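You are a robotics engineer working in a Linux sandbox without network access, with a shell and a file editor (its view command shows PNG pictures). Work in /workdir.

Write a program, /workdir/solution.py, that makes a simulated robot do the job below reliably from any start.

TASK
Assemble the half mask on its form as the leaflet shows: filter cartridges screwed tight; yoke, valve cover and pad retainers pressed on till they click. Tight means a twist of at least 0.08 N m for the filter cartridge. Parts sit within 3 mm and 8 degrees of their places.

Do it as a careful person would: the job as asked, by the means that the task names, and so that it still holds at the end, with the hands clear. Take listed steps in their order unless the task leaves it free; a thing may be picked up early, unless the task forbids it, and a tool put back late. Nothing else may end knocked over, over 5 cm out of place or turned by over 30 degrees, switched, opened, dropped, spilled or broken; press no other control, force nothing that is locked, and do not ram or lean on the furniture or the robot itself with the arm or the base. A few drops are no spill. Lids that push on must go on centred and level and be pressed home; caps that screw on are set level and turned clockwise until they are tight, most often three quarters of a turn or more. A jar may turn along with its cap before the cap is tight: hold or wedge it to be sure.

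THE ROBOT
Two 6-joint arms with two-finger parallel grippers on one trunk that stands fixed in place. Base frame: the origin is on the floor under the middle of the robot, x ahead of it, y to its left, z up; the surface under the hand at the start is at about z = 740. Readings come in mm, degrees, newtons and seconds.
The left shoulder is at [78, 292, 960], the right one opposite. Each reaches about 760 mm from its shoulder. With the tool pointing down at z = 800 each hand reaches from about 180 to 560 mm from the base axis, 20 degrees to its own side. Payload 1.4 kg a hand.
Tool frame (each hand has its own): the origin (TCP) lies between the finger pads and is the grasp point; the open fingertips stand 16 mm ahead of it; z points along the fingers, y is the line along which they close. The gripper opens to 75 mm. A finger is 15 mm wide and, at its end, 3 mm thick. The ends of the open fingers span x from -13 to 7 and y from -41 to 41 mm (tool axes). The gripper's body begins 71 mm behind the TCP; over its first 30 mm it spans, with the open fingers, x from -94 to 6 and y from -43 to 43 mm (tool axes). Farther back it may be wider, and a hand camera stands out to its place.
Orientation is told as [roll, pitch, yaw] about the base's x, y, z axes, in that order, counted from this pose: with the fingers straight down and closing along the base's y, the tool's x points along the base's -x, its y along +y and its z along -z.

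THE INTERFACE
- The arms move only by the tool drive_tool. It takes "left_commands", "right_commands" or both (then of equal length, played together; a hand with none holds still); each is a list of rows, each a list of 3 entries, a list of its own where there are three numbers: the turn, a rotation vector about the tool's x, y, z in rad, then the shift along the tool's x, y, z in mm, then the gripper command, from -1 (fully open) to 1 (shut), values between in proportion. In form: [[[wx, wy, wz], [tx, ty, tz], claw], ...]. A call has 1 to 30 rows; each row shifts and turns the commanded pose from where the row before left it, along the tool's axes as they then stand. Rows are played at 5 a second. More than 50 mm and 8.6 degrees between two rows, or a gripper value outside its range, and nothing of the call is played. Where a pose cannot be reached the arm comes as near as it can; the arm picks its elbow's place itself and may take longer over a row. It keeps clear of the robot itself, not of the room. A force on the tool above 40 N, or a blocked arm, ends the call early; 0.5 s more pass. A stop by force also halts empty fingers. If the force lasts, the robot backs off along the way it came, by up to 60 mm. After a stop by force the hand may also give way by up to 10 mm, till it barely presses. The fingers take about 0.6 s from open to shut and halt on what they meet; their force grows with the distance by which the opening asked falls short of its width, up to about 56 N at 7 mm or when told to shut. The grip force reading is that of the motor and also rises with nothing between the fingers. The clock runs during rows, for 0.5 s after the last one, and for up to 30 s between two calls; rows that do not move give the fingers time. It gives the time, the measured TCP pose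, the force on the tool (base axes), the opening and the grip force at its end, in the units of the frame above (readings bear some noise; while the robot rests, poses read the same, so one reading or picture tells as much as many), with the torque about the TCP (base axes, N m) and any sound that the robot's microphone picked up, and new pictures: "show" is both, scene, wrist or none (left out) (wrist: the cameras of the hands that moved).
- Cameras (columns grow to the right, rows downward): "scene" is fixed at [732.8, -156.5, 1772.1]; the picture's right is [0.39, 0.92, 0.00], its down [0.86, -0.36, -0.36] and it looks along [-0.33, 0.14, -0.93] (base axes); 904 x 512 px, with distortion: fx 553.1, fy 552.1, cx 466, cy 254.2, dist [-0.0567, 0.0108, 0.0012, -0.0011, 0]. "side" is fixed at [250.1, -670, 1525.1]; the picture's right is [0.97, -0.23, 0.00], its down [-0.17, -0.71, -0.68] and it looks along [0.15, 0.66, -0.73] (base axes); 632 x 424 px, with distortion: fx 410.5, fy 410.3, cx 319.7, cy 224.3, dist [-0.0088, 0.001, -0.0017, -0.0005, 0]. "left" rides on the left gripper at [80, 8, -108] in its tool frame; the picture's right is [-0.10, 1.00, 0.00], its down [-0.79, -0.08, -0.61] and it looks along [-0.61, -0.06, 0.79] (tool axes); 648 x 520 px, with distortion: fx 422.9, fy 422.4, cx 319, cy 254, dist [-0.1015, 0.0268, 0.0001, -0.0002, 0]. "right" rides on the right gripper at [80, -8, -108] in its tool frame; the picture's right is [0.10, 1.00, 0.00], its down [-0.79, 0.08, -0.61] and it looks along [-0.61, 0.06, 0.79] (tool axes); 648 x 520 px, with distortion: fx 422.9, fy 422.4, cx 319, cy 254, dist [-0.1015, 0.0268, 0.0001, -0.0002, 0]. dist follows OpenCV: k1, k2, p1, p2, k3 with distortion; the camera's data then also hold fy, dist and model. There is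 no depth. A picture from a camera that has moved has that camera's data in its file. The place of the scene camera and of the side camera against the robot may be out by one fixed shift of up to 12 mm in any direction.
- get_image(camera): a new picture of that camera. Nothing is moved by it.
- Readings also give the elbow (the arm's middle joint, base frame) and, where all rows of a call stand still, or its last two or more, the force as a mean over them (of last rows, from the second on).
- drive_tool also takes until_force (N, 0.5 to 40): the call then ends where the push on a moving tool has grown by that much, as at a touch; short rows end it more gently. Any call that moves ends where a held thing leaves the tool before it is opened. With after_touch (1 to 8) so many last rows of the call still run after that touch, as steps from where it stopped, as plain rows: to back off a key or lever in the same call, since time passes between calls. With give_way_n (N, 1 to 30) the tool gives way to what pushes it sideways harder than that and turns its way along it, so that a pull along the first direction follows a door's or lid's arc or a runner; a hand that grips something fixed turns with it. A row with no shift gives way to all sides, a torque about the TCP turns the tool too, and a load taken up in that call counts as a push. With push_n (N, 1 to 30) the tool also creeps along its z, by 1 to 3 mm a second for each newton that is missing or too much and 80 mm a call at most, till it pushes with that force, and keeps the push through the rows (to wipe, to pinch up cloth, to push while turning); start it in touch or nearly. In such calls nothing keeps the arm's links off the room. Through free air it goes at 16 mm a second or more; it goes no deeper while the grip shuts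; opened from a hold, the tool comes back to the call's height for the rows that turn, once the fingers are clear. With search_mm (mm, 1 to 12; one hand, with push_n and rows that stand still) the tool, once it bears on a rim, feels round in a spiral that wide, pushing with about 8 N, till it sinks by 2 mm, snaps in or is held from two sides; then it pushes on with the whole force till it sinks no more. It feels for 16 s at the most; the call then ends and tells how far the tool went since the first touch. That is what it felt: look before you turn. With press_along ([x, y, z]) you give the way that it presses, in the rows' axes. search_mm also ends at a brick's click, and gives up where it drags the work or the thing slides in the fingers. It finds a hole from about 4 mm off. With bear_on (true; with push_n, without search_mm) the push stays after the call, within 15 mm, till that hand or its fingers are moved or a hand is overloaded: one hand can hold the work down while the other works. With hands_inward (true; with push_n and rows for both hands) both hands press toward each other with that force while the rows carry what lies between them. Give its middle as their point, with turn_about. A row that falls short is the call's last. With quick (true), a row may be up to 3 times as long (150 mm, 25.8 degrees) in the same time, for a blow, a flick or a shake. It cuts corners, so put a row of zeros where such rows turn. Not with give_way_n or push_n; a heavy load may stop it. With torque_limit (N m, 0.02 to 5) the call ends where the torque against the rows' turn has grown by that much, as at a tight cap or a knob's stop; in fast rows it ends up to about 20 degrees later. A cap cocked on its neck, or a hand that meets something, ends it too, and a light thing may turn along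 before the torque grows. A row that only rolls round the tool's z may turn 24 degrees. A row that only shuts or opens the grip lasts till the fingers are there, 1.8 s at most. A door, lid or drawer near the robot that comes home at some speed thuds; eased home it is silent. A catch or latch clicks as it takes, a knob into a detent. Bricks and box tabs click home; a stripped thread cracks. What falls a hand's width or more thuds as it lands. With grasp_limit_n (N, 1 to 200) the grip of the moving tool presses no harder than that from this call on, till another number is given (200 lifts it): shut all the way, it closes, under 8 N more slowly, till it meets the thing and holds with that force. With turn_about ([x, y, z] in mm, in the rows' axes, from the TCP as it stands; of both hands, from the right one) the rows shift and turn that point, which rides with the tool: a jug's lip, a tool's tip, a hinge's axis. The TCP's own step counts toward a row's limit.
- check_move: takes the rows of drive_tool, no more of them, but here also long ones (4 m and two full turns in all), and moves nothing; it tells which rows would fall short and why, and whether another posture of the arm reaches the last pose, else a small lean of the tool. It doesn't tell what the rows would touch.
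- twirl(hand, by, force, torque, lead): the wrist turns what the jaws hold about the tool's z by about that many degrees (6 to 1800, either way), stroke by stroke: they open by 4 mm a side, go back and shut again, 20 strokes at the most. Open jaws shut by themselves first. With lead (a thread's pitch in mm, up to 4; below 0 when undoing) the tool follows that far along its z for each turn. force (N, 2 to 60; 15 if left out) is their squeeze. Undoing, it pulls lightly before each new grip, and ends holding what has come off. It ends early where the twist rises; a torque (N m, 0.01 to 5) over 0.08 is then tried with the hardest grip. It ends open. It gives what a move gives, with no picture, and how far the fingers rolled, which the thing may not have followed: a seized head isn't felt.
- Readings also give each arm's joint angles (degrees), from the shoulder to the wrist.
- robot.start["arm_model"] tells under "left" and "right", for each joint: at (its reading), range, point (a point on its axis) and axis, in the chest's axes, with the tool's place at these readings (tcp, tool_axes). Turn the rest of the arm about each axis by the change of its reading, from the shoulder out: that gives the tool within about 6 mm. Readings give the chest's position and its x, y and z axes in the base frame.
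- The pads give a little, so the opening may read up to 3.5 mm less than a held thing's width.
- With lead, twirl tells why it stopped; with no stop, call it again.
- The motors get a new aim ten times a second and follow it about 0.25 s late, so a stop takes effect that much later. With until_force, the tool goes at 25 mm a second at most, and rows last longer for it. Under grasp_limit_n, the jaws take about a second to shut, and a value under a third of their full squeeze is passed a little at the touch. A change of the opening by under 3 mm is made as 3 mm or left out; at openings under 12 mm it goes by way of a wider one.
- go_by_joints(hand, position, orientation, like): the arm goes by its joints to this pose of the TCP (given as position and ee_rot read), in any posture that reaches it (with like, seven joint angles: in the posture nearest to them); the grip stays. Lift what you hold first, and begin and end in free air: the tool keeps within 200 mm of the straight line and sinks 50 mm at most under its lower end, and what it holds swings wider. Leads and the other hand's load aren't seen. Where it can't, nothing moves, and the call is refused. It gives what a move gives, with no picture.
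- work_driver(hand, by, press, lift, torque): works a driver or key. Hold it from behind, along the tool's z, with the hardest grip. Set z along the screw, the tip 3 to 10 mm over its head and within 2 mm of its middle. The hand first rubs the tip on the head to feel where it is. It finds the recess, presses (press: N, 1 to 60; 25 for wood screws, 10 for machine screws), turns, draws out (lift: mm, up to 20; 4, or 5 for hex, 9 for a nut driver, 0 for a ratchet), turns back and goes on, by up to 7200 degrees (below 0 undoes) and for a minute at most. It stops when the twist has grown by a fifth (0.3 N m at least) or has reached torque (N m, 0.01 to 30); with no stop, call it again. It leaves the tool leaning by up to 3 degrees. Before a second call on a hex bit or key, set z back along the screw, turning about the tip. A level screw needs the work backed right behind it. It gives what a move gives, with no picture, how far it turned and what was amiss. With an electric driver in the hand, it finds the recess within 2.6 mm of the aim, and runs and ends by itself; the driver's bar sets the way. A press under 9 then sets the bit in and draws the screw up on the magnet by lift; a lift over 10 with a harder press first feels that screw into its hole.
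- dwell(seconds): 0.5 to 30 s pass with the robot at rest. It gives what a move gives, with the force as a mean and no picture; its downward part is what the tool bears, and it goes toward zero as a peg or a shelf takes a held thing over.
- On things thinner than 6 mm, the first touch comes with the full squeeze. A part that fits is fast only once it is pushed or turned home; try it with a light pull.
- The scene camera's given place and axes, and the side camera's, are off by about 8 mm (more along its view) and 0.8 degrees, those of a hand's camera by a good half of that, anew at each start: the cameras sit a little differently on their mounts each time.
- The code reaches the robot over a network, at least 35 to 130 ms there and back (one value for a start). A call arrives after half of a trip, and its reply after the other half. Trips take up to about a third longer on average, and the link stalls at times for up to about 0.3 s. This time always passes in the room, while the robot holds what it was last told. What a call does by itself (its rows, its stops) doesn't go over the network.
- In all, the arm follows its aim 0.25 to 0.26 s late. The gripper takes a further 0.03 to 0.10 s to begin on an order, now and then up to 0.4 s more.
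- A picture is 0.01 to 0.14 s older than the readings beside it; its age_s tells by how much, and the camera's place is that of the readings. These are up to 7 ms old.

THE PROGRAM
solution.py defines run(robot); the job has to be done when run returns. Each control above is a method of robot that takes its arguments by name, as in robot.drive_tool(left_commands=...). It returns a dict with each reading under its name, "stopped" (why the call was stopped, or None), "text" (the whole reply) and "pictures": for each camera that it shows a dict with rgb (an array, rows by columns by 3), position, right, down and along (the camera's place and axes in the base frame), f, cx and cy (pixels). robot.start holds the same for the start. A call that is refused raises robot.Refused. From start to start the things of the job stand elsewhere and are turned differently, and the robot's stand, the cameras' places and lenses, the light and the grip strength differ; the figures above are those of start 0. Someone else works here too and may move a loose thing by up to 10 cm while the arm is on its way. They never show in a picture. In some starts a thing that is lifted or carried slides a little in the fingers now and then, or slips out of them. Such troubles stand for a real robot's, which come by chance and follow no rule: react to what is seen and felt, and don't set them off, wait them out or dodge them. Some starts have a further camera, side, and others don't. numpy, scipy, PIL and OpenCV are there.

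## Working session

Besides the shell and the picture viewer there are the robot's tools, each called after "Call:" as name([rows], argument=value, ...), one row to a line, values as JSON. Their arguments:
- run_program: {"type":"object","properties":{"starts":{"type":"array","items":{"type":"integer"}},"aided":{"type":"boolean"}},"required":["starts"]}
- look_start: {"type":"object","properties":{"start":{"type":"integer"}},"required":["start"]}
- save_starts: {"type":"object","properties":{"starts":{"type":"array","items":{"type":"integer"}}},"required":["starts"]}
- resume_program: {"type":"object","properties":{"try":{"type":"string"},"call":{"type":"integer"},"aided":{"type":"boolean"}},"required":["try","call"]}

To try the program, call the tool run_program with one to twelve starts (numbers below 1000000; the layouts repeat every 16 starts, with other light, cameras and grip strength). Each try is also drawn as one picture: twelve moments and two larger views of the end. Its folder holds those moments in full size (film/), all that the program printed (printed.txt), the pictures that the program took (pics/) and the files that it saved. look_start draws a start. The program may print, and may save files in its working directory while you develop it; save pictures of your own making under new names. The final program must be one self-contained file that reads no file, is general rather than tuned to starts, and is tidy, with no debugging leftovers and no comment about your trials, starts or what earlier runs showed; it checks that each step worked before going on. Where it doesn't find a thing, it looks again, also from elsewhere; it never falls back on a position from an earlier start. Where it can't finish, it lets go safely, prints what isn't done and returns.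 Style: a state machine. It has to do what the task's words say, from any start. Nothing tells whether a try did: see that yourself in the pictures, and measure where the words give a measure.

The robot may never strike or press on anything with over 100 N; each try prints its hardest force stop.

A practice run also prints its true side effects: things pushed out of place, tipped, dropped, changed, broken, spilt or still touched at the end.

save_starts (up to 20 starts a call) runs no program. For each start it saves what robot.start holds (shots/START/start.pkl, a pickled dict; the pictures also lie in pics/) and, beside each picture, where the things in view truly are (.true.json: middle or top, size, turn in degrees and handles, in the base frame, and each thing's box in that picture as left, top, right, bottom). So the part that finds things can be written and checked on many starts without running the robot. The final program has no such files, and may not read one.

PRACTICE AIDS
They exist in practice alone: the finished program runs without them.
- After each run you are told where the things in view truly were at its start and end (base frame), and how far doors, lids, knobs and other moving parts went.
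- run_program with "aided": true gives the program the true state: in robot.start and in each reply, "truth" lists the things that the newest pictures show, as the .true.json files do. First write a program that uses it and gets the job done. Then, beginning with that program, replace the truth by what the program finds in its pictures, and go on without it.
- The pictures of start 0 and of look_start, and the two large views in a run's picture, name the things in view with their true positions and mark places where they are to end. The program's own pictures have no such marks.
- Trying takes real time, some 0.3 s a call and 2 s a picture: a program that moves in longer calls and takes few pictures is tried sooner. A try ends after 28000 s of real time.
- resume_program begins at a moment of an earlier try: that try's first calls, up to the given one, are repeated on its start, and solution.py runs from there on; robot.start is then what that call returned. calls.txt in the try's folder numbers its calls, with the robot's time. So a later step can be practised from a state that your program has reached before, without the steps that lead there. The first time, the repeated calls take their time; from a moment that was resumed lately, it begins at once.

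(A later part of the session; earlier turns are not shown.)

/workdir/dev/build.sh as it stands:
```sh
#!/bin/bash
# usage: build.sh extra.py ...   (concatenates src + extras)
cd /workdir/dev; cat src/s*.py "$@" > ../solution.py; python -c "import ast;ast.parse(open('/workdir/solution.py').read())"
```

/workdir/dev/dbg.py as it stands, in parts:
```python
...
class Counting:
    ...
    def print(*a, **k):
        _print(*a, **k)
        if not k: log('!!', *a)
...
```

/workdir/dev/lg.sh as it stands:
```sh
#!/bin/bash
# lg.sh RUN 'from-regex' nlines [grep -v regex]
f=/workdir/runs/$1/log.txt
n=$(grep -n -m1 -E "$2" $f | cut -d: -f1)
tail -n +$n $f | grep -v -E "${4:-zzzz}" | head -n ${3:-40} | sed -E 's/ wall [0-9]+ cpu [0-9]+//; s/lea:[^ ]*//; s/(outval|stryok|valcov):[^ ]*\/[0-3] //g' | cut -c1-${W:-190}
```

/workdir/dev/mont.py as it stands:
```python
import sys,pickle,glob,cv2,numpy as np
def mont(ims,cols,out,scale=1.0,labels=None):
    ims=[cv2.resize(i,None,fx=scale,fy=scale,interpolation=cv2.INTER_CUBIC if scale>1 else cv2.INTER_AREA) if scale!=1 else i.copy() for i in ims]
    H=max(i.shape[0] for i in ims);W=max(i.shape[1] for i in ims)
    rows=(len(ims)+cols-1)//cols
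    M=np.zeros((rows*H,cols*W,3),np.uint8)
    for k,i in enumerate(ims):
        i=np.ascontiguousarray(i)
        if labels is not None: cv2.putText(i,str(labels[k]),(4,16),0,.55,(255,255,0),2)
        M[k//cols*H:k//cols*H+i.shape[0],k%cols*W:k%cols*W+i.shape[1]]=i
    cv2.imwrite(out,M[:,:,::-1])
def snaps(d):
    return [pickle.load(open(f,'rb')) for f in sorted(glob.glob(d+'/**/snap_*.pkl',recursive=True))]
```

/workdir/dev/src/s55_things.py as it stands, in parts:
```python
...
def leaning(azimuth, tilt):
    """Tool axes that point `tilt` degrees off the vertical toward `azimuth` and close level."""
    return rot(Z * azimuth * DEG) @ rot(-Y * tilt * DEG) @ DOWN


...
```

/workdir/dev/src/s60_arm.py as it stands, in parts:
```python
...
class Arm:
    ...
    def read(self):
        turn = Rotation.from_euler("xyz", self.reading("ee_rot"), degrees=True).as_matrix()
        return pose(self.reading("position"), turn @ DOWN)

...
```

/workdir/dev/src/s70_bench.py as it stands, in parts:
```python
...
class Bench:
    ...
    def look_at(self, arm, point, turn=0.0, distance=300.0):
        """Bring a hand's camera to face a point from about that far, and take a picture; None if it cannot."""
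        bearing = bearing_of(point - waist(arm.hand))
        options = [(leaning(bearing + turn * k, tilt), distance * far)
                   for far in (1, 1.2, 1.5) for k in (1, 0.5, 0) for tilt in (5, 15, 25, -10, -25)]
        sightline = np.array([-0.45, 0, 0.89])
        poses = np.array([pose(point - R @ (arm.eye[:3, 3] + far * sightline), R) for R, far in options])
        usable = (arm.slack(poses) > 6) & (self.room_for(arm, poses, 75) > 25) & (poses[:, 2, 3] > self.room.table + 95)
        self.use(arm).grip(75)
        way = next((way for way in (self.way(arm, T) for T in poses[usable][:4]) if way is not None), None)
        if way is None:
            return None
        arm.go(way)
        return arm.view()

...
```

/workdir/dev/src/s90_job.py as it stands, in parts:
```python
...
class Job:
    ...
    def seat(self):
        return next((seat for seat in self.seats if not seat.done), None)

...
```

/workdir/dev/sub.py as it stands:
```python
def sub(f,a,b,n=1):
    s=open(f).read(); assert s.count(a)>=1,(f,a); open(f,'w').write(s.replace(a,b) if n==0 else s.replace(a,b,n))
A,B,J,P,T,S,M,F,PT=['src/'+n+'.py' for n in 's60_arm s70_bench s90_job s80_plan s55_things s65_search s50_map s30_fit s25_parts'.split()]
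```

```bash
cd /workdir/dev; cat > /tmp/ed.py <<'E'
from sub import *
sub(B,'''        options = [(leaning(bearing + turn * k, tilt), distance * far)
                   for far in (1, 1.2, 1.5) for k in (1, 0.5, 0) for tilt in (5, 15, 25, -10, -25)]
''','''        options = [(leaning(bearing + turn * k, tilt), distance * far)
                   for tilts, fars in (((5, 15, 25, -10, -25), (1, 1.2, 1.5)), ((38, 25), (1.2, 1.5, 1.9, 2.4)))
                   for far in fars for k in (1, 0.5, 0) for tilt in tilts]
''')
E
PYTHONPATH=. python /tmp/ed.py
cat > cfg6.py <<'E'
RESUME='/workdir/runs/077_start244/state_76.pkl'
STOP_AFTER = lambda job: job.seat and (job.seats[2].done or job.seat.troubles > 6)
E
./build.sh dbg.py cfg6.py; W=150 ./lg.sh 077_start241 'FETCH facepiece' 75 'settle|jump|things|work' | sed 's/ inlval.*//'
```

```text
== c32 t91 FETCH facepiece left | masfac:506,289,773/-43/0
    v006 see inlet valve OK s 0.85 n 67 sur 1.1 at [643.6 -13.9 739.7] 0.0 drift [-0.2  0.3 -1.2]
    v007 see inlet valve OK s 0.85 n 67 sur 0.5 at [643.  -13.8 739.8] 0.0 drift [0.2 0.  0. ]
    v008 see inlet valve OK s 0.82 n 62 sur 0.6 at [643.  -13.8 739.8] 0.0 drift [ 0.1 -0.3  0.6]
      relax [] moved [ 0.8 -0.5  0.6]
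    v009 load inlet valve OK s 0.90 n 50 sur 0.8 moved [-0.3 -0.1 -0.1] [-0.  -1.4  0. ] w 6.5
== c49 t112 STAGE facepiece left | masfac:506,289,773/-43/0
    v010 load inlet valve OK s 0.89 n 50 sur 0.9 moved [0. 0. 0.] [-0.  -0.1  0. ] w 6.5
    v011 see inlet valve OK s 0.86 n 69 sur 0.5 at [457.8  58.3 740. ] 0.0 drift [-0.3  0.2 -0.5]
== c56 t128 CHOOSE facepiece left | masfac:506,289,773/-43/0 
  plan facepiece [505.5  300.47] 13.9 left tilt 41 w 30.7 loose 0 spot None
== c56 t128 FETCH facepiece left | masfac:506,289,773/-43/0 
    v012 see facepiece OK s 0.79 n 554 sur 2.3 at [496.6 298.5 741. ] 48.8 drift [ 0.6 -0.1  0.5]
== c59 t136 CHOOSE facepiece left | masfac:506,289,773/-43/0
  plan facepiece [496.62 298.48] 13.8 left tilt 41 w 30.7 loose 0 spot None
== c59 t136 FETCH facepiece left | masfac:506,289,773/-43/0
    v013 see facepiece OK s 0.80 n 584 sur 1.4 at [497.  297.2 741.1] 48.8 drift [0.5 0.1 0.6]
    v014 see facepiece OK s 0.77 n 602 sur 1.2 at [497.1 297.1 741.2] 48.9 drift [ 0.7 -0.2  0.6]
    v015 see facepiece OK s 0.74 n 575 sur 0.8 at [497.2 296.9 741.3] 48.9 drift [0.6 0.1 0.4]
      grip [33.7] moved [-0.9 -0.3 -1.3]
      relax [] moved [ 0.4 -0.1  0.8]
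  t=160 c76 STOPPED stopped in row 7 (left hand): the held thing left the tool; the commanded pose is now the measured one
  t=160 c76 reply {'stopped in row 7 (left hand)': 'the held thing left the tool; the commanded pose is now the measured one'}
!! FETCH: the facepiece slipped out of the fingers
== c76 t160 RECOVER facepiece left | masfac:506,289,773/-43/0
== c78 t164 SURVEY facepiece left | masfac:506,289,773/-43/0
== c83 t178 CHOOSE facepiece left | masfac:499,296,773/-63/0
  plan facepiece [493.65 301.78] 13.8 left tilt 41 w 30.7 loose 0 spot None
== c84 t186 FETCH facepiece left | masfac:499,296,773/-63/0
    v016 see facepiece OK s 0.81 n 570 sur 1.1 at [489.4 303.6 741.4] 29.3 drift [ 0.4 -0.1  0.4]
    v017 see facepiece OK s 0.77 n 603 sur 1.1 at [489.6 303.3 741.4] 29.3 drift [0.6 0.1 0.9]
    v018 see facepiece OK s 0.69 n 579 sur 1.2 at [489.7 303.1 741.4] 29.3 drift [0.6 0.2 0.7]
      grip [33.7] moved [ 0.3 -0.4 -0.9]
      relax [] moved [ 0.6 -0.5  1. ]
    v019 load facepiece OK s 0.69 n 517 sur 1.8 moved [ 1.2 -0.2 -0. ] [ 0.1  0.1 -0.1] w 29.0
== c105 t213 OFFER facepiece left | masfac:496,296,795/-62/1
    v020 see form OK s 0.95 n 46 sur 0.5 at [ 555.8 -113.5  741.3] 1.9 drift [-0.2 -0.5 -0.1]
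    v020 load facepiece OK s 0.72 n 517 sur 1.9 moved [ 0.1  0.1 -0.1] [-0.   0.1  0.1] w 29.0
   sight [-2.02  0.75 34.21] [ 0.4  0.2 -0.1]
    v021 see form OK s 0.93 n 50 sur 0.7 at [ 555.8 -113.5  741.3] 1.9 drift [-0.5 -1.2 -0.1]
    v021 load facepiece OK s 0.72 n 517 sur 2.0 moved [ 0.  0. -0.] [-0.  0. -0.] w 29.0
   sight [-0.49 -0.52 19.49] [ 0.1  0.  -0.2]
    v022 see form OK s 0.86 n 61 sur 1.0 at [ 555.8 -113.5  741.3] 2.1 drift [-0.3 -1.   0.6]
    v022 load facepiece OK s 0.70 n 517 sur 2.0 moved [ 0. -0.  0.] [0. 0. 0.] w 29.0
   sight [0.47 0.11 0.61] [-0.2  0.1 -0.2]
      relax [] moved [0.4 0.4 1.3]
      grip [40.2] moved [ 0.8 -2.1  1.4]
== c117 t233 INSPECT facepiece left | masfac:554,-120,784/-90/0 
    v023 see form OK s 0.95 n 45 sur 0.6 at [ 555.8 -113.5  741.3] 2.1 drift [0.8 0.3 1. ]
    v023 see facepiece OK s 0.79 n 588 sur 0.7 at [ 555.7 -113.3  751.4] 2.1 drift [ 0.2 -0.1  0.4]
   measure facepiece [0.22 0.42 0.75]
== c118 t233 CHOOSE yoke left | masfac:554,-120,783/-90/0 
== c118 t233 DRAG yoke left | masfac:554,-120,783/-90/0 
    v024 see yoke OK s 0.84 n 309 sur 0.9 at [620.2 231.3 741.4] 87.0 drift [-0.6 -0.1 -0.6]
      grip [0] moved [-1.3 -0.1 -3.3]
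== c128 t263 SURVEY yoke left | masfac:554,-120,783/-90/0 
== c133 t277 CHOOSE yoke left | masfac:554,-120,783/-90/0
  plan yoke [594.33 237.33] 6.4 left tilt 23 w 14.7 loose 0 spot [355. -30.]
== c134 t283 FETCH yoke left | masfac:554,-120,783/-90/0
    v025 see yoke OK s 0.71 n 210 sur 1.1 at [591.6 242.2 741.4] -2.5 drift [ 0.1 -0.6  0. ]
    v026 see yoke OK s 0.72 n 268 sur 0.5 at [591.6 242.2 741.4] -2.5 drift [0.4 0.  0.4]
    v027 see yoke OK s 0.73 n 268 sur 0.6 at [591.6 242.2 741.4] -2.5 drift [ 0.6 -0.4  0.2]
      relax [] moved [-0.4 -1.6  0.2]
      grip [0] moved [-1.   1.9 -1.2]
    v028 load yoke OK s 0.77 n 208 sur 1.4 moved [-2.5  0.1 -1.1] [-0.1 -0.3  0.1] w 14.0
== c155 t311 STAGE yoke left | masfac:554,-120,783/-90/0 
    v029 load yoke OK s 0.78 n 208 sur 0.2 moved [-0.1  0.1 -0.1] [-0.1 -0.1 -0.1] w 14.0
    v030 see yoke OK s 0.82 n 268 sur 0.8 at [356.3 -29.1 741.5] -87.8 drift [-0.4  0.4 -1. ]
== c162 t327 CHOOSE yoke left | masfac:554,-120,783/-90/0
  plan yoke [356.28 -29.07] 11.4 right tilt 23 w 14.7 loose 0 spot None
== c163 t335 FETCH yoke right | masfac:554,-120,783/-90/0
    v031 see yoke OK s 0.71 n 223 sur 1.2 at [358.6 -28.2 741.7] -87.8 drift [-0.8 -0.5 -1. ]
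    v032 see yoke FAIL s 0.14 n 268 sur 1.1 at [358.6 -28.2 741.7] -87.8 drift [-0.9 -0.6 -1.1]
!! FETCH: the yoke is not where it was
== c171 t349 RECOVER yoke right | masfac:554,-120,783/-90/0
```

Call:
resume_program(try="077_start244", call=76, aided=true)

```text
start 244: the program ran to its end; ended at 449 s after 150 calls; force stops 0; side effects: none; picture: runs/078_start244/film.png
truly, at the start (base frame, mm): mask facepiece middle [514.0, 200.0, 773.0], turned 164.0 degrees; inlet valve middle [670.0, 222.0, 748.0], turned -19.0 degrees; inlet valve middle [364.0, 174.0, 748.0], turned -176.0 degrees; outlet valve middle [526.0, 342.0, 748.0], turned 57.0 degrees; dust pad middle [352.0, 17.0, 745.0], turned -83.0 degrees; dust pad middle [501.0, -179.0, 745.0], turned 177.0 degrees; valve cover middle [579.0, 382.0, 752.0], turned 178.0 degrees; strap yoke middle [757.0, 355.0, 746.0], turned -67.0 degrees; filter cartridge middle [432.0, 52.0, 758.0], turned -171.0 degrees; pad retainer middle [492.0, -420.0, 747.0], turned 139.0 degrees; filter cartridge middle [407.0, -175.0, 758.0], turned -44.0 degrees; pad retainer middle [774.0, -307.0, 747.0], turned 93.0 degrees
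truly, at the end (base frame, mm): mask facepiece middle [554.0, -20.0, 783.0], turned -90.0 degrees; inlet valve middle [670.0, 222.0, 748.0], turned -19.0 degrees; inlet valve middle [364.0, 174.0, 748.0], turned -176.0 degrees; outlet valve middle [514.0, -20.0, 820.0], turned 17.0 degrees; dust pad middle [352.0, 17.0, 745.0], turned -83.0 degrees; dust pad middle [501.0, -179.0, 745.0], turned 177.0 degrees; valve cover middle [579.0, 382.0, 752.0], turned 178.0 degrees; strap yoke middle [595.0, -20.0, 808.0], turned -89.0 degrees; filter cartridge middle [432.0, 52.0, 758.0], turned -171.0 degrees; pad retainer middle [492.0, -420.0, 747.0], turned 139.0 degrees; filter cartridge middle [407.0, -175.0, 758.0], turned -44.0 degrees; pad retainer middle [774.0, -307.0, 747.0], turned 93.0 degrees; leaflet middle [819.0, 71.0, 873.0], turned -84.0 degrees; yellow wedge middle [493.0, -609.0, 753.0], turned 180.0 degrees
```

```bash
cd /workdir/dev; W=150 ./lg.sh 078_start244 '^==' 40 'settle|jump|things|work' | sed 's/ masfac.*//'; echo; grep -h "jump miss" ../runs/077_*/log.txt | sort | uniq | head -40; grep -n -A3 "plan yoke" ../runs/077_start241/log.txt | head -5 | cut -c1-150
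```

```text
== c76 t178 HUNT yoke left | 
    v000 anyhow [758. 341. 744.] -> 0.85 [760. 347. 739.] lean 2 |
    v001 see yoke OK s 0.72 n 323 sur 0.8 at [755.7 346.5 736.9] 112.2 drift [-0. -0.  0.]
== c84 t208 CHOOSE yoke left |
== c84 t208 CHOOSE yoke left |
== c84 t208 DRAG yoke left |
    v002 see yoke OK s 0.76 n 130 sur 1.2 at [756.3 344.8 739.5] 112.2 drift [0.5 0.4 2. ]
      grip [0] moved [-0.2  0.5 -2.6]
== c96 t242 SURVEY yoke left |
== c98 t248 CHOOSE yoke left |
  plan yoke [717.67 331.83] 4.8 left tilt 50 w 14.7 loose 0 spot [ 280. -120.]
== c98 t248 FETCH yoke left |
    v003 see yoke OK s 0.76 n 238 sur 1.5 at [719.5 330.5 739.5] 8.5 drift [0.6 0.3 1.4]
    v004 see yoke OK s 0.75 n 194 sur 1.6 at [719.5 330.5 739.5] 8.5 drift [ 1.4 -1.1  1.1]
    v005 see yoke OK s 0.62 n 136 sur 1.1 at [719.  331.2 739.7] 8.6 drift [ 1.  -0.6  1.6]
    v006 see yoke OK s 0.62 n 116 sur 1.6 at [719.  331.2 739.7] 8.6 drift [ 1.  -0.7  1.3]
    v007 load yoke OK s 0.65 n 96 sur 0.3 moved [ 0.  -0.  -0.1] [ 0.2 -0.   0.5] w 14.1
== c125 t281 STAGE yoke left |
    v008 load yoke OK s 0.74 n 90 sur 0.5 moved [-0.5 -0.1  0.9] [ 0.1 -0.  -0.4] w 14.1
      relax [] moved [-1.6 -0.4  0.4]
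      grip [30.1] moved [ 0.2  1.3 -0.2]
    v009 see yoke OK s 0.72 n 196 sur 1.2 at [ 281.1 -120.8  741. ] -90.1 drift [-0.3  0.7 -1.5]
== c133 t299 CHOOSE yoke left |
  plan yoke [ 281.15 -120.83] 9.8 right tilt 32 w 14.7 loose 0 spot None
== c135 t308 FETCH yoke right |
    v010 see yoke OK s 0.84 n 184 sur 0.6 at [ 281.3 -122.4  741.6] -89.9 drift [-0.2 -0.1 -0.3]
    v011 see yoke OK s 0.81 n 222 sur 0.5 at [ 281.5 -122.8  741.9] -90.0 drift [-0.2  0.2 -0.2]
    v012 see yoke OK s 0.78 n 220 sur 0.4 at [ 281.5 -122.7  741.9] -90.0 drift [ 0.  -0.2 -0.1]
      relax [] moved [-0.2  0.8  0.4]
    v013 load yoke OK s 0.82 n 175 sur 0.1 moved [-0.   0.  -0.1] [ 0. -0.  0.] w 14.1
== c149 t327 OFFER yoke right |
    v014 see facepiece OK s 0.85 n 577 sur 1.2 at [546.5 -26.7 752.3] -0.5 drift [0.5 0.7 0.3]
    v014 load yoke OK s 0.77 n 176 sur 0.4 moved [ 0.  -0.1 -0.2] [ 0.1 -0.1  0.1] w 14.1
   sight [ 1.96 -2.71 29.69] [  0.2  25.4 178.2]
    v015 see facepiece OK s 0.82 n 521 sur 0.7 at [546.5 -26.7 752.3] -0.5 drift [0.7 0.8 0.8]
    v015 load yoke OK s 0.80 n 176 sur 0.4 moved [ 0. -0.  0.] [ 0.  0. -0.] w 14.1
   sight [ 0.03  0.36 14.68] [ -0.1  25.  178.2]
    v016 see facepiece OK s 0.82 n 490 sur 0.8 at [546.5 -26.7 752.3] -0.5 drift [0.8 0.6 1.3]
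    v016 load yoke OK s 0.78 n 176 sur 0.3 moved [-0.   0.   0.1] [-0.1  0.   0.1] w 14.1
   sight [ 0.21 -0.86  9.86] [ -0.1  25.4 178.1]

      jump miss [ 1.6 -1.3  6.3] F [-13.6, -5.0, -1.6]
      jump miss [-1.9 -0.4 -6.3] F [4.3, 2.3, 0.1]
      jump miss [-2.2 -0.3 -7.1] F [-2.2, -1.3, -2.2]
      jump miss [-2.3 -0.4 -6.6] F [7.0, 3.1, 0.1]
      jump miss [-3.7  0.7 -8.4] F [-11.2, 4.2, 1.1]
      jump miss [-4.3  1.  -8.1] F [10.1, -5.0, -2.5]
      jump miss [1.3 0.5 7.4] F [-7.5, -2.5, -1.4]
99:  plan yoke [594.33 237.33] 6.4 left tilt 23 w 14.7 loose 0 spot [355. -30.]
100-== c134 t283 wall 220 cpu 40 FETCH yoke left | masfac:554,-120,783/-90/0
101-    v025 see yoke OK s 0.71 n 210 sur 1.1 at [591.6 242.2 741.4] -2.5 drift [ 0.1 -0.6  0. ]
102-      settle 1 [ 0.  -0.2 -0.8]
--
```

```bash
cd /workdir/runs/076_start245; python - <<'E'
import re
L=open('calls.txt').read().splitlines()
print([l for l in L if 575<float(l.split()[1])<725 and 'get_image' in l])
E
ls pics | grep png | sed -n 70,125p | tr '\n' ' '
```

```text
['407 587.1 s get_image', '415 602.5 s get_image', '426 616.8 s get_image', '430 626.9 s get_image', '434 631.2 s get_image', '444 639.9 s get_image', '448 645.8 s get_image', '451 652.2 s get_image', '468 665.6 s get_image', '473 669.6 s get_image', '477 676.5 s get_image', '480 683.1 s get_image', '483 688.8 s get_image', '486 694.4 s get_image', '489 699.7 s get_image', '498 719.2 s get_image']
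289_left.png 292_left.png 309_left.png 312_left.png 317_left.png 320_left.png 324_left.png 327_left.png 332_left.png 348_left.png 352_left.png 356_left.png 362_left.png 366_left.png 370_left.png 387_left.png 390_left.png 394_left.png 398_left.png 412_left.png 422_left.png 431_left.png 443_left.png 453_left.png 461_left.png 473_left.png 477_left.png 481_left.png 491_left.png 496_left.png 499_left.png 516_left.png 521_left.png 525_left.png 529_left.png 532_left.png 535_left.png 538_left.png 548_scene.png 551_scene.png 552_left.png 556_left.png 559_left.png 562_left.png 563_scene.png 567_right.png 570_right.png 573_right.png 579_right.png 589_right.png 593_right.png 596_right.png 601_right.png 603_left.png 607_left.png 610_left.png 
```

```bash
cd /workdir/dev; cp -r src bak/src_078; sed -n 428,475p ../runs/076_start245/calls.txt | awk '{printf "%s %s %s; ",$1,$2,$4}'; python - <<'E'
import cv2
from mont import mont
ns=[481,491,496,499,516,521]
ims=[cv2.imread('/workdir/runs/076_start245/pics/%d_left.png'%n)[::-1,::-1,::-1] for n in ns]
mont(ims,3,'/tmp/v.png',0.72,[str(n) for n in ns])
E
```

```text
428 625.6 drive_tool; 429 626.8 drive_tool; 430 626.9 get_image; 431 629.6 drive_tool; 432 630.4 go_by_joints; 433 631.2 go_by_joints; 434 631.2 get_image; 435 633.6 drive_tool; 436 634.3 go_by_joints; 437 635.1 go_by_joints; 438 635.9 go_by_joints; 439 636.7 go_by_joints; 440 637.5 go_by_joints; 441 638.2 go_by_joints; 442 639.0 go_by_joints; 443 639.8 go_by_joints; 444 639.9 get_image; 445 640.9 drive_tool; 446 643.1 drive_tool; 447 645.8 drive_tool; 448 645.8 get_image; 449 651.0 drive_tool; 450 652.1 drive_tool; 451 652.2 get_image; 452 653.8 go_by_joints; 453 654.5 go_by_joints; 454 655.3 go_by_joints; 455 656.1 go_by_joints; 456 656.9 go_by_joints; 457 657.6 go_by_joints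; 458 658.4 go_by_joints; 459 659.2 go_by_joints; 460 660.0 go_by_joints; 461 660.8 go_by_joints; 462 661.5 go_by_joints; 463 662.4 go_by_joints; 464 663.2 go_by_joints; 465 664.0 go_by_joints; 466 664.8 go_by_joints; 467 665.6 go_by_joints; 468 665.6 get_image; 469 667.2 go_by_joints; 470 668.0 go_by_joints; 471 668.7 go_by_joints; 472 669.5 go_by_joints; 473 669.6 get_image; 474 671.7 drive_tool; 475 673.1 drive_tool; 
```

View /tmp/v.png

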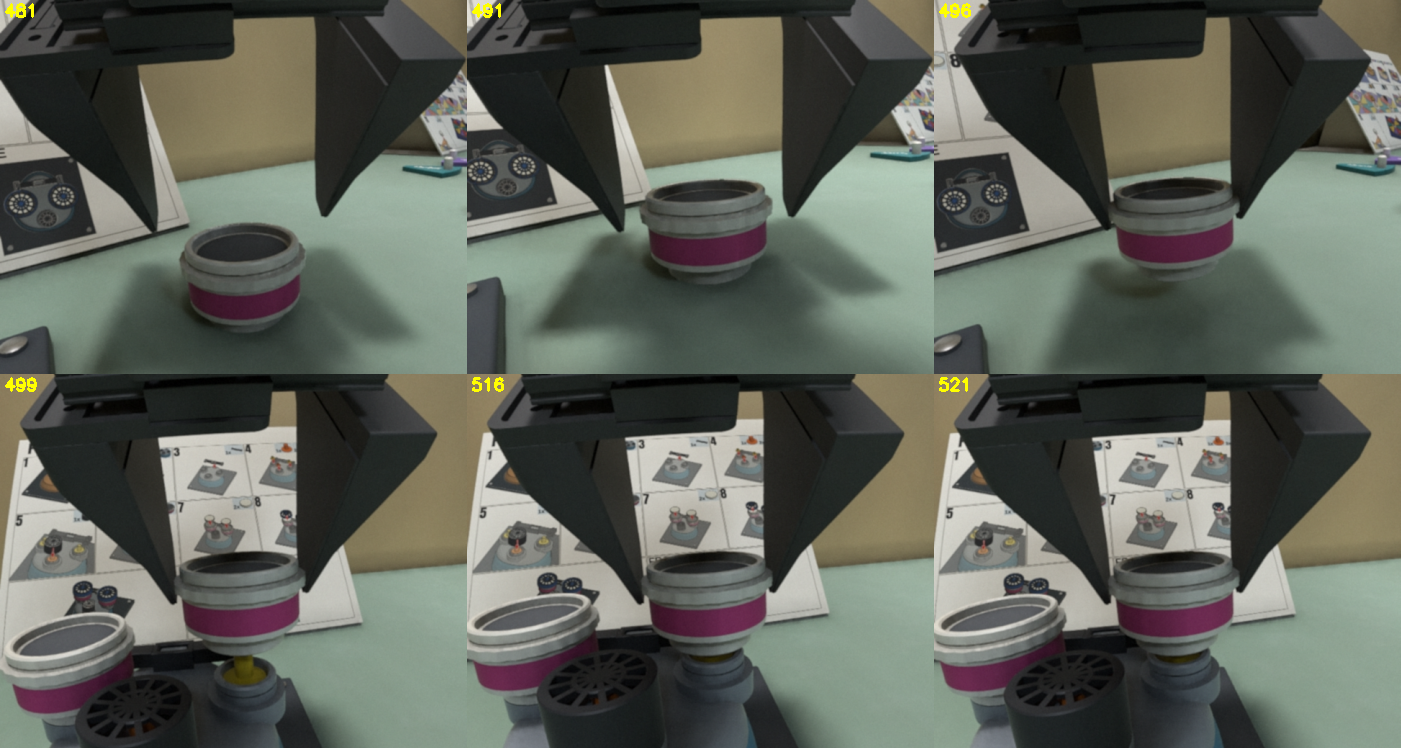

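```bash
cd /workdir/dev; python - <<'E'
import cv2
from mont import mont
ns=[521,525]
ims=[cv2.imread('/workdir/runs/076_start245/pics/%d_left.png'%n)[::-1,::-1,::-1] for n in ns]
mont(ims,2,'/tmp/v.png',1.05,[str(n) for n in ns])
E
W=170 ./lg.sh 077_start245 'OFFER cartridge' 60 'jump|things|work' | sed 's/ masfac.*//' | grep -E "sight|OFFER|INSPECT|measure|settle|plan"
```

```text
== c315 t430 OFFER cartridge left |
   sight [-0.14 -2.67 27.42] [ 0.2  0.  49.7]
      settle 2 [ 0.3 -0.3 -0.8]
   sight [ 0.24 -0.13 16.05] [-0.2 -0.3 49.8]
== c327 t448 INSPECT cartridge left |
   measure cartridge [-0.12  0.04  6.46]
      settle 3 [0.7 0.2 0.3]
      settle 2 [-0.5  0.5 -0.3]
      settle 3 [1.4 0.3 1.4]
      settle 1 [-0.3 -0.6  0.5]
      settle 1 [0.4 0.2 1.6]
      settle 2 [-0.1 -0.2 -0.5]
  t=586 c394 STOPPED stopped in row 18 (left hand): the torque grew by the amount asked; the commanded pose is now the measured one
  t=586 c394 reply {'stopped in row 18 (left hand)': 'the torque grew by the amount asked; the commanded pose is now the measured one'}
      settle 3 [ 0.2 -0.1  1.6]
  t=600 c406 STOPPED stopped in row 3 (left hand): the torque grew by the amount asked; the commanded pose is now the measured one
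  t=600 c406 reply {'stopped in row 3 (left hand)': 'the torque grew by the amount asked; the commanded pose is now the measured one'}
   measure cartridge [ 0.28  0.12 -0.16]
  plan cartridge [613.95  -1.74] 14.5 left tilt 41 w 57.5 loose 0 spot None
      settle 1 [-0.9 -1.6  1. ]
      settle 2 [0.9 0.4 0.5]
== c428 t634 OFFER cartridge left |
   sight [ 1.23 -0.2  29.33] [-0.3 -0.4 30.3]
      settle 1 [-0.1  0.2 -0.2]
```

View /tmp/v.png

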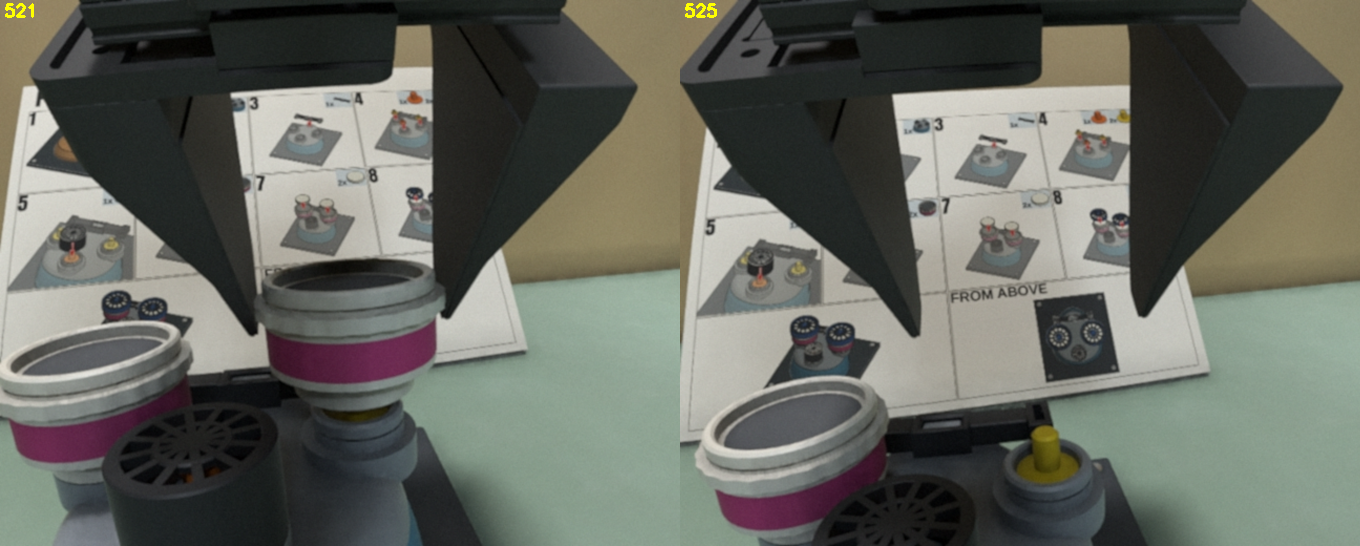

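```bash
cd /workdir/runs; for r in 059 060 061 062 063 064 065 066 074 076 077; do echo "$r: $(ls -d ${r}_* | wc -l)"; done | tr '\n' ' '; echo; for d in 059_* 06[0-6]_* 074_* 076_* 077_*; do sed "s/^/$d: /" $d/printed.txt; done | grep -v "Not done" | grep -v dropped | cut -c1-120
```

```text
059: 12 060: 12 061: 12 062: 12 063: 12 064: 1 065: 12 066: 12 074: 8 076: 12 077: 4 
059_start144: PRESS: the yoke did not click home
059_start147: FETCH: the cartridge is not where it was
059_start150: DRAG: the yoke is out of reach
059_start150: DRAG: the yoke is out of reach
059_start150: DRAG: the yoke is out of reach
059_start150: DRAG: the yoke is out of reach
059_start150: DRAG: the yoke is out of reach
059_start150: DRAG: the yoke is out of reach
059_start150: DRAG: the yoke is out of reach
059_start150: DRAG: the yoke is out of reach
059_start150: DRAG: the yoke is out of reach
059_start152: The retainer is not on its seat.
059_start154: OFFER: the retainer does not come to rest over its seat
059_start157: OFFER: the outlet valve does not go on
059_start157: FETCH: the inlet valve is not where it was
060_start162: FETCH: the inlet valve is not where it was
060_start162: SCREW: something is in the hand's way
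060_start163: FETCH: the dust pad is not where it was
060_start165: FETCH: the retainer is not where it was
060_start167: FETCH: the dust pad is not where it was
060_start168: FETCH: the cartridge is not where it was
060_start169: FETCH: the dust pad is not where it was
060_start169: The dust pad is not on its seat.
060_start169: STAGE: the dust pad slipped out of the fingers
060_start171: FETCH: the inlet valve is not where it was
060_start171: The valve cover is not on its seat.
060_start171: STAGE: the valve cover slipped out of the fingers
060_start175: FETCH: the yoke is not where it was
060_start175: FETCH: the inlet valve is not where it was
060_start175: FETCH: the inlet valve is not where it was
061_start170: Traceback (most recent call last):
061_start170:   File "<frozen runpy>", line 203, in _run_module_as_main
061_start170:   File "<frozen runpy>", line 88, in _run_code
061_start170:     got = runpy.run_path("solution.py")["run"](Robot())
061_start170:   File "solution.py", line 2484, in run
061_start170:     save(job); seat = job.seat
061_start170:     ~~~~^^^^^
061_start170:   File "solution.py", line 2461, in save
061_start170:     P(open('state_%d.pkl' % DBG['calls'], 'wb')).dump((job, DBG['calls'], DBG['t']))
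061_start170:     ~~~~~~~~~~~~~~~~~~~~~~~~~~~~~~~~~~~~~~~~~~~~~~~~~^^^^^^^^^^^^^^^^^^^^^^^^^^^^^^^
061_start170: _pickle.PicklingError: Can't pickle <class '<run_path>.Trouble'>: import of module '<run_path>' failed
061_start172: Traceback (most recent call last):
061_start172:   File "<frozen runpy>", line 203, in _run_module_as_main
061_start172:   File "<frozen runpy>", line 88, in _run_code
061_start172:     got = runpy.run_path("solution.py")["run"](Robot())
061_start172:   File "solution.py", line 2484, in run
061_start172:     save(job); seat = job.seat
061_start172:     ~~~~^^^^^
061_start172:   File "solution.py", line 2461, in save
061_start172:     P(open('state_%d.pkl' % DBG['calls'], 'wb')).dump((job, DBG['calls'], DBG['t']))
061_start172:     ~~~~~~~~~~~~~~~~~~~~~~~~~~~~~~~~~~~~~~~~~~~~~~~~~^^^^^^^^^^^^^^^^^^^^^^^^^^^^^^^
061_start172: _pickle.PicklingError: Can't pickle <class '<run_path>.Trouble'>: import of module '<run_path>' failed
061_start173: Traceback (most recent call last):
061_start173:   File "<frozen runpy>", line 203, in _run_module_as_main
061_start173:   File "<frozen runpy>", line 88, in _run_code
061_start173:     got = runpy.run_path("solution.py")["run"](Robot())
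061_start173:   File "solution.py", line 2484, in run
061_start173:     save(job); seat = job.seat
061_start173:     ~~~~^^^^^
061_start173:   File "solution.py", line 2461, in save
061_start173:     P(open('state_%d.pkl' % DBG['calls'], 'wb')).dump((job, DBG['calls'], DBG['t']))
061_start173:     ~~~~~~~~~~~~~~~~~~~~~~~~~~~~~~~~~~~~~~~~~~~~~~~~~^^^^^^^^^^^^^^^^^^^^^^^^^^^^^^^
061_start173: _pickle.PicklingError: Can't pickle <class '<run_path>.Trouble'>: import of module '<run_path>' failed
061_start174: Traceback (most recent call last):
061_start174:   File "<frozen runpy>", line 203, in _run_module_as_main
061_start174:   File "<frozen runpy>", line 88, in _run_code
061_start174:     got = runpy.run_path("solution.py")["run"](Robot())
061_start174:   File "solution.py", line 2484, in run
061_start174:     save(job); seat = job.seat
061_start174:     ~~~~^^^^^
061_start174:   File "solution.py", line 2461, in save
061_start174:     P(open('state_%d.pkl' % DBG['calls'], 'wb')).dump((job, DBG['calls'], DBG['t']))
061_start174:     ~~~~~~~~~~~~~~~~~~~~~~~~~~~~~~~~~~~~~~~~~~~~~~~~~^^^^^^^^^^^^^^^^^^^^^^^^^^^^^^^
061_start174: _pickle.PicklingError: Can't pickle <class '<run_path>.Trouble'>: import of module '<run_path>' failed
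061_start177: Traceback (most recent call last):
061_start177:   File "<frozen runpy>", line 203, in _run_module_as_main
061_start177:   File "<frozen runpy>", line 88, in _run_code
061_start177:     got = runpy.run_path("solution.py")["run"](Robot())
061_start177:   File "solution.py", line 2484, in run
061_start177:     save(job); seat = job.seat
061_start177:     ~~~~^^^^^
061_start177:   File "solution.py", line 2461, in save
061_start177:     P(open('state_%d.pkl' % DBG['calls'], 'wb')).dump((job, DBG['calls'], DBG['t']))
061_start177:     ~~~~~~~~~~~~~~~~~~~~~~~~~~~~~~~~~~~~~~~~~~~~~~~~~^^^^^^^^^^^^^^^^^^^^^^^^^^^^^^^
061_start177: _pickle.PicklingError: Can't pickle <class '<run_path>.Trouble'>: import of module '<run_path>' failed
061_start178: Traceback (most recent call last):
061_start178:   File "<frozen runpy>", line 203, in _run_module_as_main
061_start178:   File "<frozen runpy>", line 88, in _run_code
061_start178:     got = runpy.run_path("solution.py")["run"](Robot())
061_start178:   File "solution.py", line 2484, in run
061_start178:     save(job); seat = job.seat
061_start178:     ~~~~^^^^^
061_start178:   File "solution.py", line 2461, in save
061_start178:     P(open('state_%d.pkl' % DBG['calls'], 'wb')).dump((job, DBG['calls'], DBG['t']))
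061_start178:     ~~~~~~~~~~~~~~~~~~~~~~~~~~~~~~~~~~~~~~~~~~~~~~~~~^^^^^^^^^^^^^^^^^^^^^^^^^^^^^^^
061_start178: _pickle.PicklingError: Can't pickle <class '<run_path>.Trouble'>: import of module '<run_path>' failed
061_start179: Traceback (most recent call last):
061_start179:   File "<frozen runpy>", line 203, in _run_module_as_main
061_start179:   File "<frozen runpy>", line 88, in _run_code
061_start179:     got = runpy.run_path("solution.py")["run"](Robot())
061_start179:   File "solution.py", line 2484, in run
061_start179:     save(job); seat = job.seat
061_start179:     ~~~~^^^^^
061_start179:   File "solution.py", line 2461, in save
061_start179:     P(open('state_%d.pkl' % DBG['calls'], 'wb')).dump((job, DBG['calls'], DBG['t']))
061_start179:     ~~~~~~~~~~~~~~~~~~~~~~~~~~~~~~~~~~~~~~~~~~~~~~~~~^^^^^^^^^^^^^^^^^^^^^^^^^^^^^^^
061_start179: _pickle.PicklingError: Can't pickle <class '<run_path>.Trouble'>: import of module '<run_path>' failed
061_start180: Traceback (most recent call last):
061_start180:   File "<frozen runpy>", line 203, in _run_module_as_main
061_start180:   File "<frozen runpy>", line 88, in _run_code
061_start180:     got = runpy.run_path("solution.py")["run"](Robot())
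061_start180:   File "solution.py", line 2484, in run
061_start180:     save(job); seat = job.seat
061_start180:     ~~~~^^^^^
061_start180:   File "solution.py", line 2461, in save
061_start180:     P(open('state_%d.pkl' % DBG['calls'], 'wb')).dump((job, DBG['calls'], DBG['t']))
061_start180:     ~~~~~~~~~~~~~~~~~~~~~~~~~~~~~~~~~~~~~~~~~~~~~~~~~^^^^^^^^^^^^^^^^^^^^^^^^^^^^^^^
061_start180: _pickle.PicklingError: Can't pickle <class '<run_path>.Trouble'>: import of module '<run_path>' failed
061_start183: Traceback (most recent call last):
061_start183:   File "<frozen runpy>", line 203, in _run_module_as_main
061_start183:   File "<frozen runpy>", line 88, in _run_code
061_start183:     got = runpy.run_path("solution.py")["run"](Robot())
061_start183:   File "solution.py", line 2484, in run
061_start183:     save(job); seat = job.seat
061_start183:     ~~~~^^^^^
061_start183:   File "solution.py", line 2461, in save
061_start183:     P(open('state_%d.pkl' % DBG['calls'], 'wb')).dump((job, DBG['calls'], DBG['t']))
061_start183:     ~~~~~~~~~~~~~~~~~~~~~~~~~~~~~~~~~~~~~~~~~~~~~~~~~^^^^^^^^^^^^^^^^^^^^^^^^^^^^^^^
061_start183: _pickle.PicklingError: Can't pickle <class '<run_path>.Trouble'>: import of module '<run_path>' failed
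061_start184: Traceback (most recent call last):
061_start184:   File "<frozen runpy>", line 203, in _run_module_as_main
061_start184:   File "<frozen runpy>", line 88, in _run_code
061_start184:     got = runpy.run_path("solution.py")["run"](Robot())
061_start184:   File "solution.py", line 2484, in run
061_start184:     save(job); seat = job.seat
061_start184:     ~~~~^^^^^
061_start184:   File "solution.py", line 2461, in save
061_start184:     P(open('state_%d.pkl' % DBG['calls'], 'wb')).dump((job, DBG['calls'], DBG['t']))
061_start184:     ~~~~~~~~~~~~~~~~~~~~~~~~~~~~~~~~~~~~~~~~~~~~~~~~~^^^^^^^^^^^^^^^^^^^^^^^^^^^^^^^
061_start184: _pickle.PicklingError: Can't pickle <class '<run_path>.Trouble'>: import of module '<run_path>' failed
061_start187: Traceback (most recent call last):
061_start187:   File "<frozen runpy>", line 203, in _run_module_as_main
061_start187:   File "<frozen runpy>", line 88, in _run_code
061_start187:     got = runpy.run_path("solution.py")["run"](Robot())
061_start187:   File "solution.py", line 2484, in run
061_start187:     save(job); seat = job.seat
061_start187:     ~~~~^^^^^
061_start187:   File "solution.py", line 2461, in save
061_start187:     P(open('state_%d.pkl' % DBG['calls'], 'wb')).dump((job, DBG['calls'], DBG['t']))
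061_start187:     ~~~~~~~~~~~~~~~~~~~~~~~~~~~~~~~~~~~~~~~~~~~~~~~~~^^^^^^^^^^^^^^^^^^^^^^^^^^^^^^^
061_start187: _pickle.PicklingError: Can't pickle <class '<run_path>.Trouble'>: import of module '<run_path>' failed
061_start191: Traceback (most recent call last):
061_start191:   File "<frozen runpy>", line 203, in _run_module_as_main
061_start191:   File "<frozen runpy>", line 88, in _run_code
061_start191:     got = runpy.run_path("solution.py")["run"](Robot())
061_start191:   File "solution.py", line 2484, in run
061_start191:     save(job); seat = job.seat
061_start191:     ~~~~^^^^^
061_start191:   File "solution.py", line 2461, in save
061_start191:     P(open('state_%d.pkl' % DBG['calls'], 'wb')).dump((job, DBG['calls'], DBG['t']))
061_start191:     ~~~~~~~~~~~~~~~~~~~~~~~~~~~~~~~~~~~~~~~~~~~~~~~~~^^^^^^^^^^^^^^^^^^^^^^^^^^^^^^^
061_start191: _pickle.PicklingError: Can't pickle <class '<run_path>.Trouble'>: import of module '<run_path>' failed
062_start170: FETCH: the yoke is not where it was
062_start172: FETCH: the inlet valve is not where it was
062_start172: OFFER: a pose is out of reach
062_start173: FETCH: the dust pad is not where it was
062_start177: DRAG: something is in the hand's way
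062_start179: FETCH: the inlet valve is not where it was
062_start187: FETCH: the inlet valve is not where it was
063_start193: DRAG: the yoke is not where it was
063_start194: FETCH: the outlet valve is not where it was
063_start195: FETCH: the facepiece is not where it was
063_start195: FETCH: the facepiece is not where it was
063_start195: FETCH: the facepiece is not where it was
063_start195: FETCH: the facepiece is not where it was
063_start195: FETCH: the facepiece is not where it was
063_start195: FETCH: the facepiece is not where it was
063_start196: OFFER: the facepiece slipped out of the fingers
063_start196: OFFER: the cartridge does not come to rest over its seat
063_start197: OFFER: the cartridge slipped out of the fingers
063_start197: STAGE: the cartridge slipped out of the fingers
063_start197: FETCH: the cartridge slipped out of the fingers
063_start197: FETCH: the retainer is not where it was
064_start195: The facepiece is not on its seat.
064_start195: RETAKE: the fingers met the facepiece badly, at 0 mm
065_start204: FETCH: the inlet valve is not where it was
065_start204: SCREW: something is in the hand's way
065_start205: STAGE: the facepiece slipped out of the fingers
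065_start207: FETCH: the fingers met the inlet valve badly, at 0 mm
065_start208: OFFER: the cartridge does not come to rest over its seat
065_start208: FETCH: the cartridge is not where it was
065_start209: OFFER: the facepiece slipped out of the fingers
065_start209: CHOOSE: no facepiece is to be seen
065_start209: FETCH: the facepiece is not where it was
065_start209: CHOOSE: no facepiece is to be seen
065_start209: FETCH: the facepiece is not where it was
065_start209: CHOOSE: no facepiece is to be seen
065_start211: FETCH: the yoke is not where it was
065_start212: OFFER: the dust pad does not go on
065_start213: FETCH: the yoke is not where it was
065_start213: OFFER: the cartridge slipped out of the fingers
066_start215: OFFER: the facepiece slipped out of the fingers
066_start215: The valve cover is not on its seat.
066_start215: OFFER: the dust pad does not go on
066_start217: OFFER: a pose is out of reach
066_start217: FETCH: the valve cover is not where it was
066_start217: OFFER: the dust pad slipped out of the fingers
066_start217: DRAG: the dust pad seems to be out of reach
066_start217: DRAG: the dust pad seems to be out of reach
066_start217: DRAG: the dust pad seems to be out of reach
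066_start217: DRAG: the dust pad seems to be out of reach
066_start219: FETCH: the outlet valve is not where it was
066_start220: OFFER: a pose is out of reach
066_start220: OFFER: a pose is out of reach
066_start222: FETCH: the yoke is not where it was
066_start222: The yoke is not on its seat.
066_start224: OFFER: the cartridge slipped out of the fingers
074_start234: FETCH: the yoke is not where it was
074_start235: FETCH: the facepiece slipped out of the fingers
074_start235: FETCH: the cartridge slipped out of the fingers
074_start235: FETCH: the cartridge slipped out of the fingers
074_start236: FETCH: the yoke is not where it was
074_start236: SCREW: something is in the hand's way
074_start236: FETCH: the dust pad is not where it was
074_start237: FETCH: the facepiece is not where it was
074_start237: DRAG: the dust pad seems to be out of reach
074_start238: FETCH: the cartridge is not where it was
074_start239: OFFER: the cartridge slipped out of the fingers
074_start247: FETCH: the facepiece is not where it was
074_start247: FETCH: the facepiece is not where it was
074_start247: FETCH: the facepiece is not where it was
074_start247: FETCH: the facepiece is not where it was
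076_start241: DRAG: the yoke is not where it was
076_start242: FETCH: the inlet valve is not where it was
076_start242: SCREW: something is in the hand's way
076_start244: DRAG: the yoke is not where it was
076_start244: FETCH: the yoke is not where it was
076_start244: DRAG: the yoke seems to be out of reach
076_start244: FETCH: the yoke is not where it was
076_start244: DRAG: the yoke seems to be out of reach
076_start245: The cartridge is not on its seat.
076_start245: RETAKE: the fingers met the cartridge badly, at 0 mm
076_start246: FETCH: the inlet valve is not where it was
076_start252: OFFER: something is in the hand's way
077_start241: FETCH: the facepiece slipped out of the fingers
077_start241: FETCH: the yoke is not where it was
077_start244: DRAG: the yoke is not where it was
077_start244: FETCH: the yoke is not where it was
077_start244: FETCH: the yoke is not where it was
```

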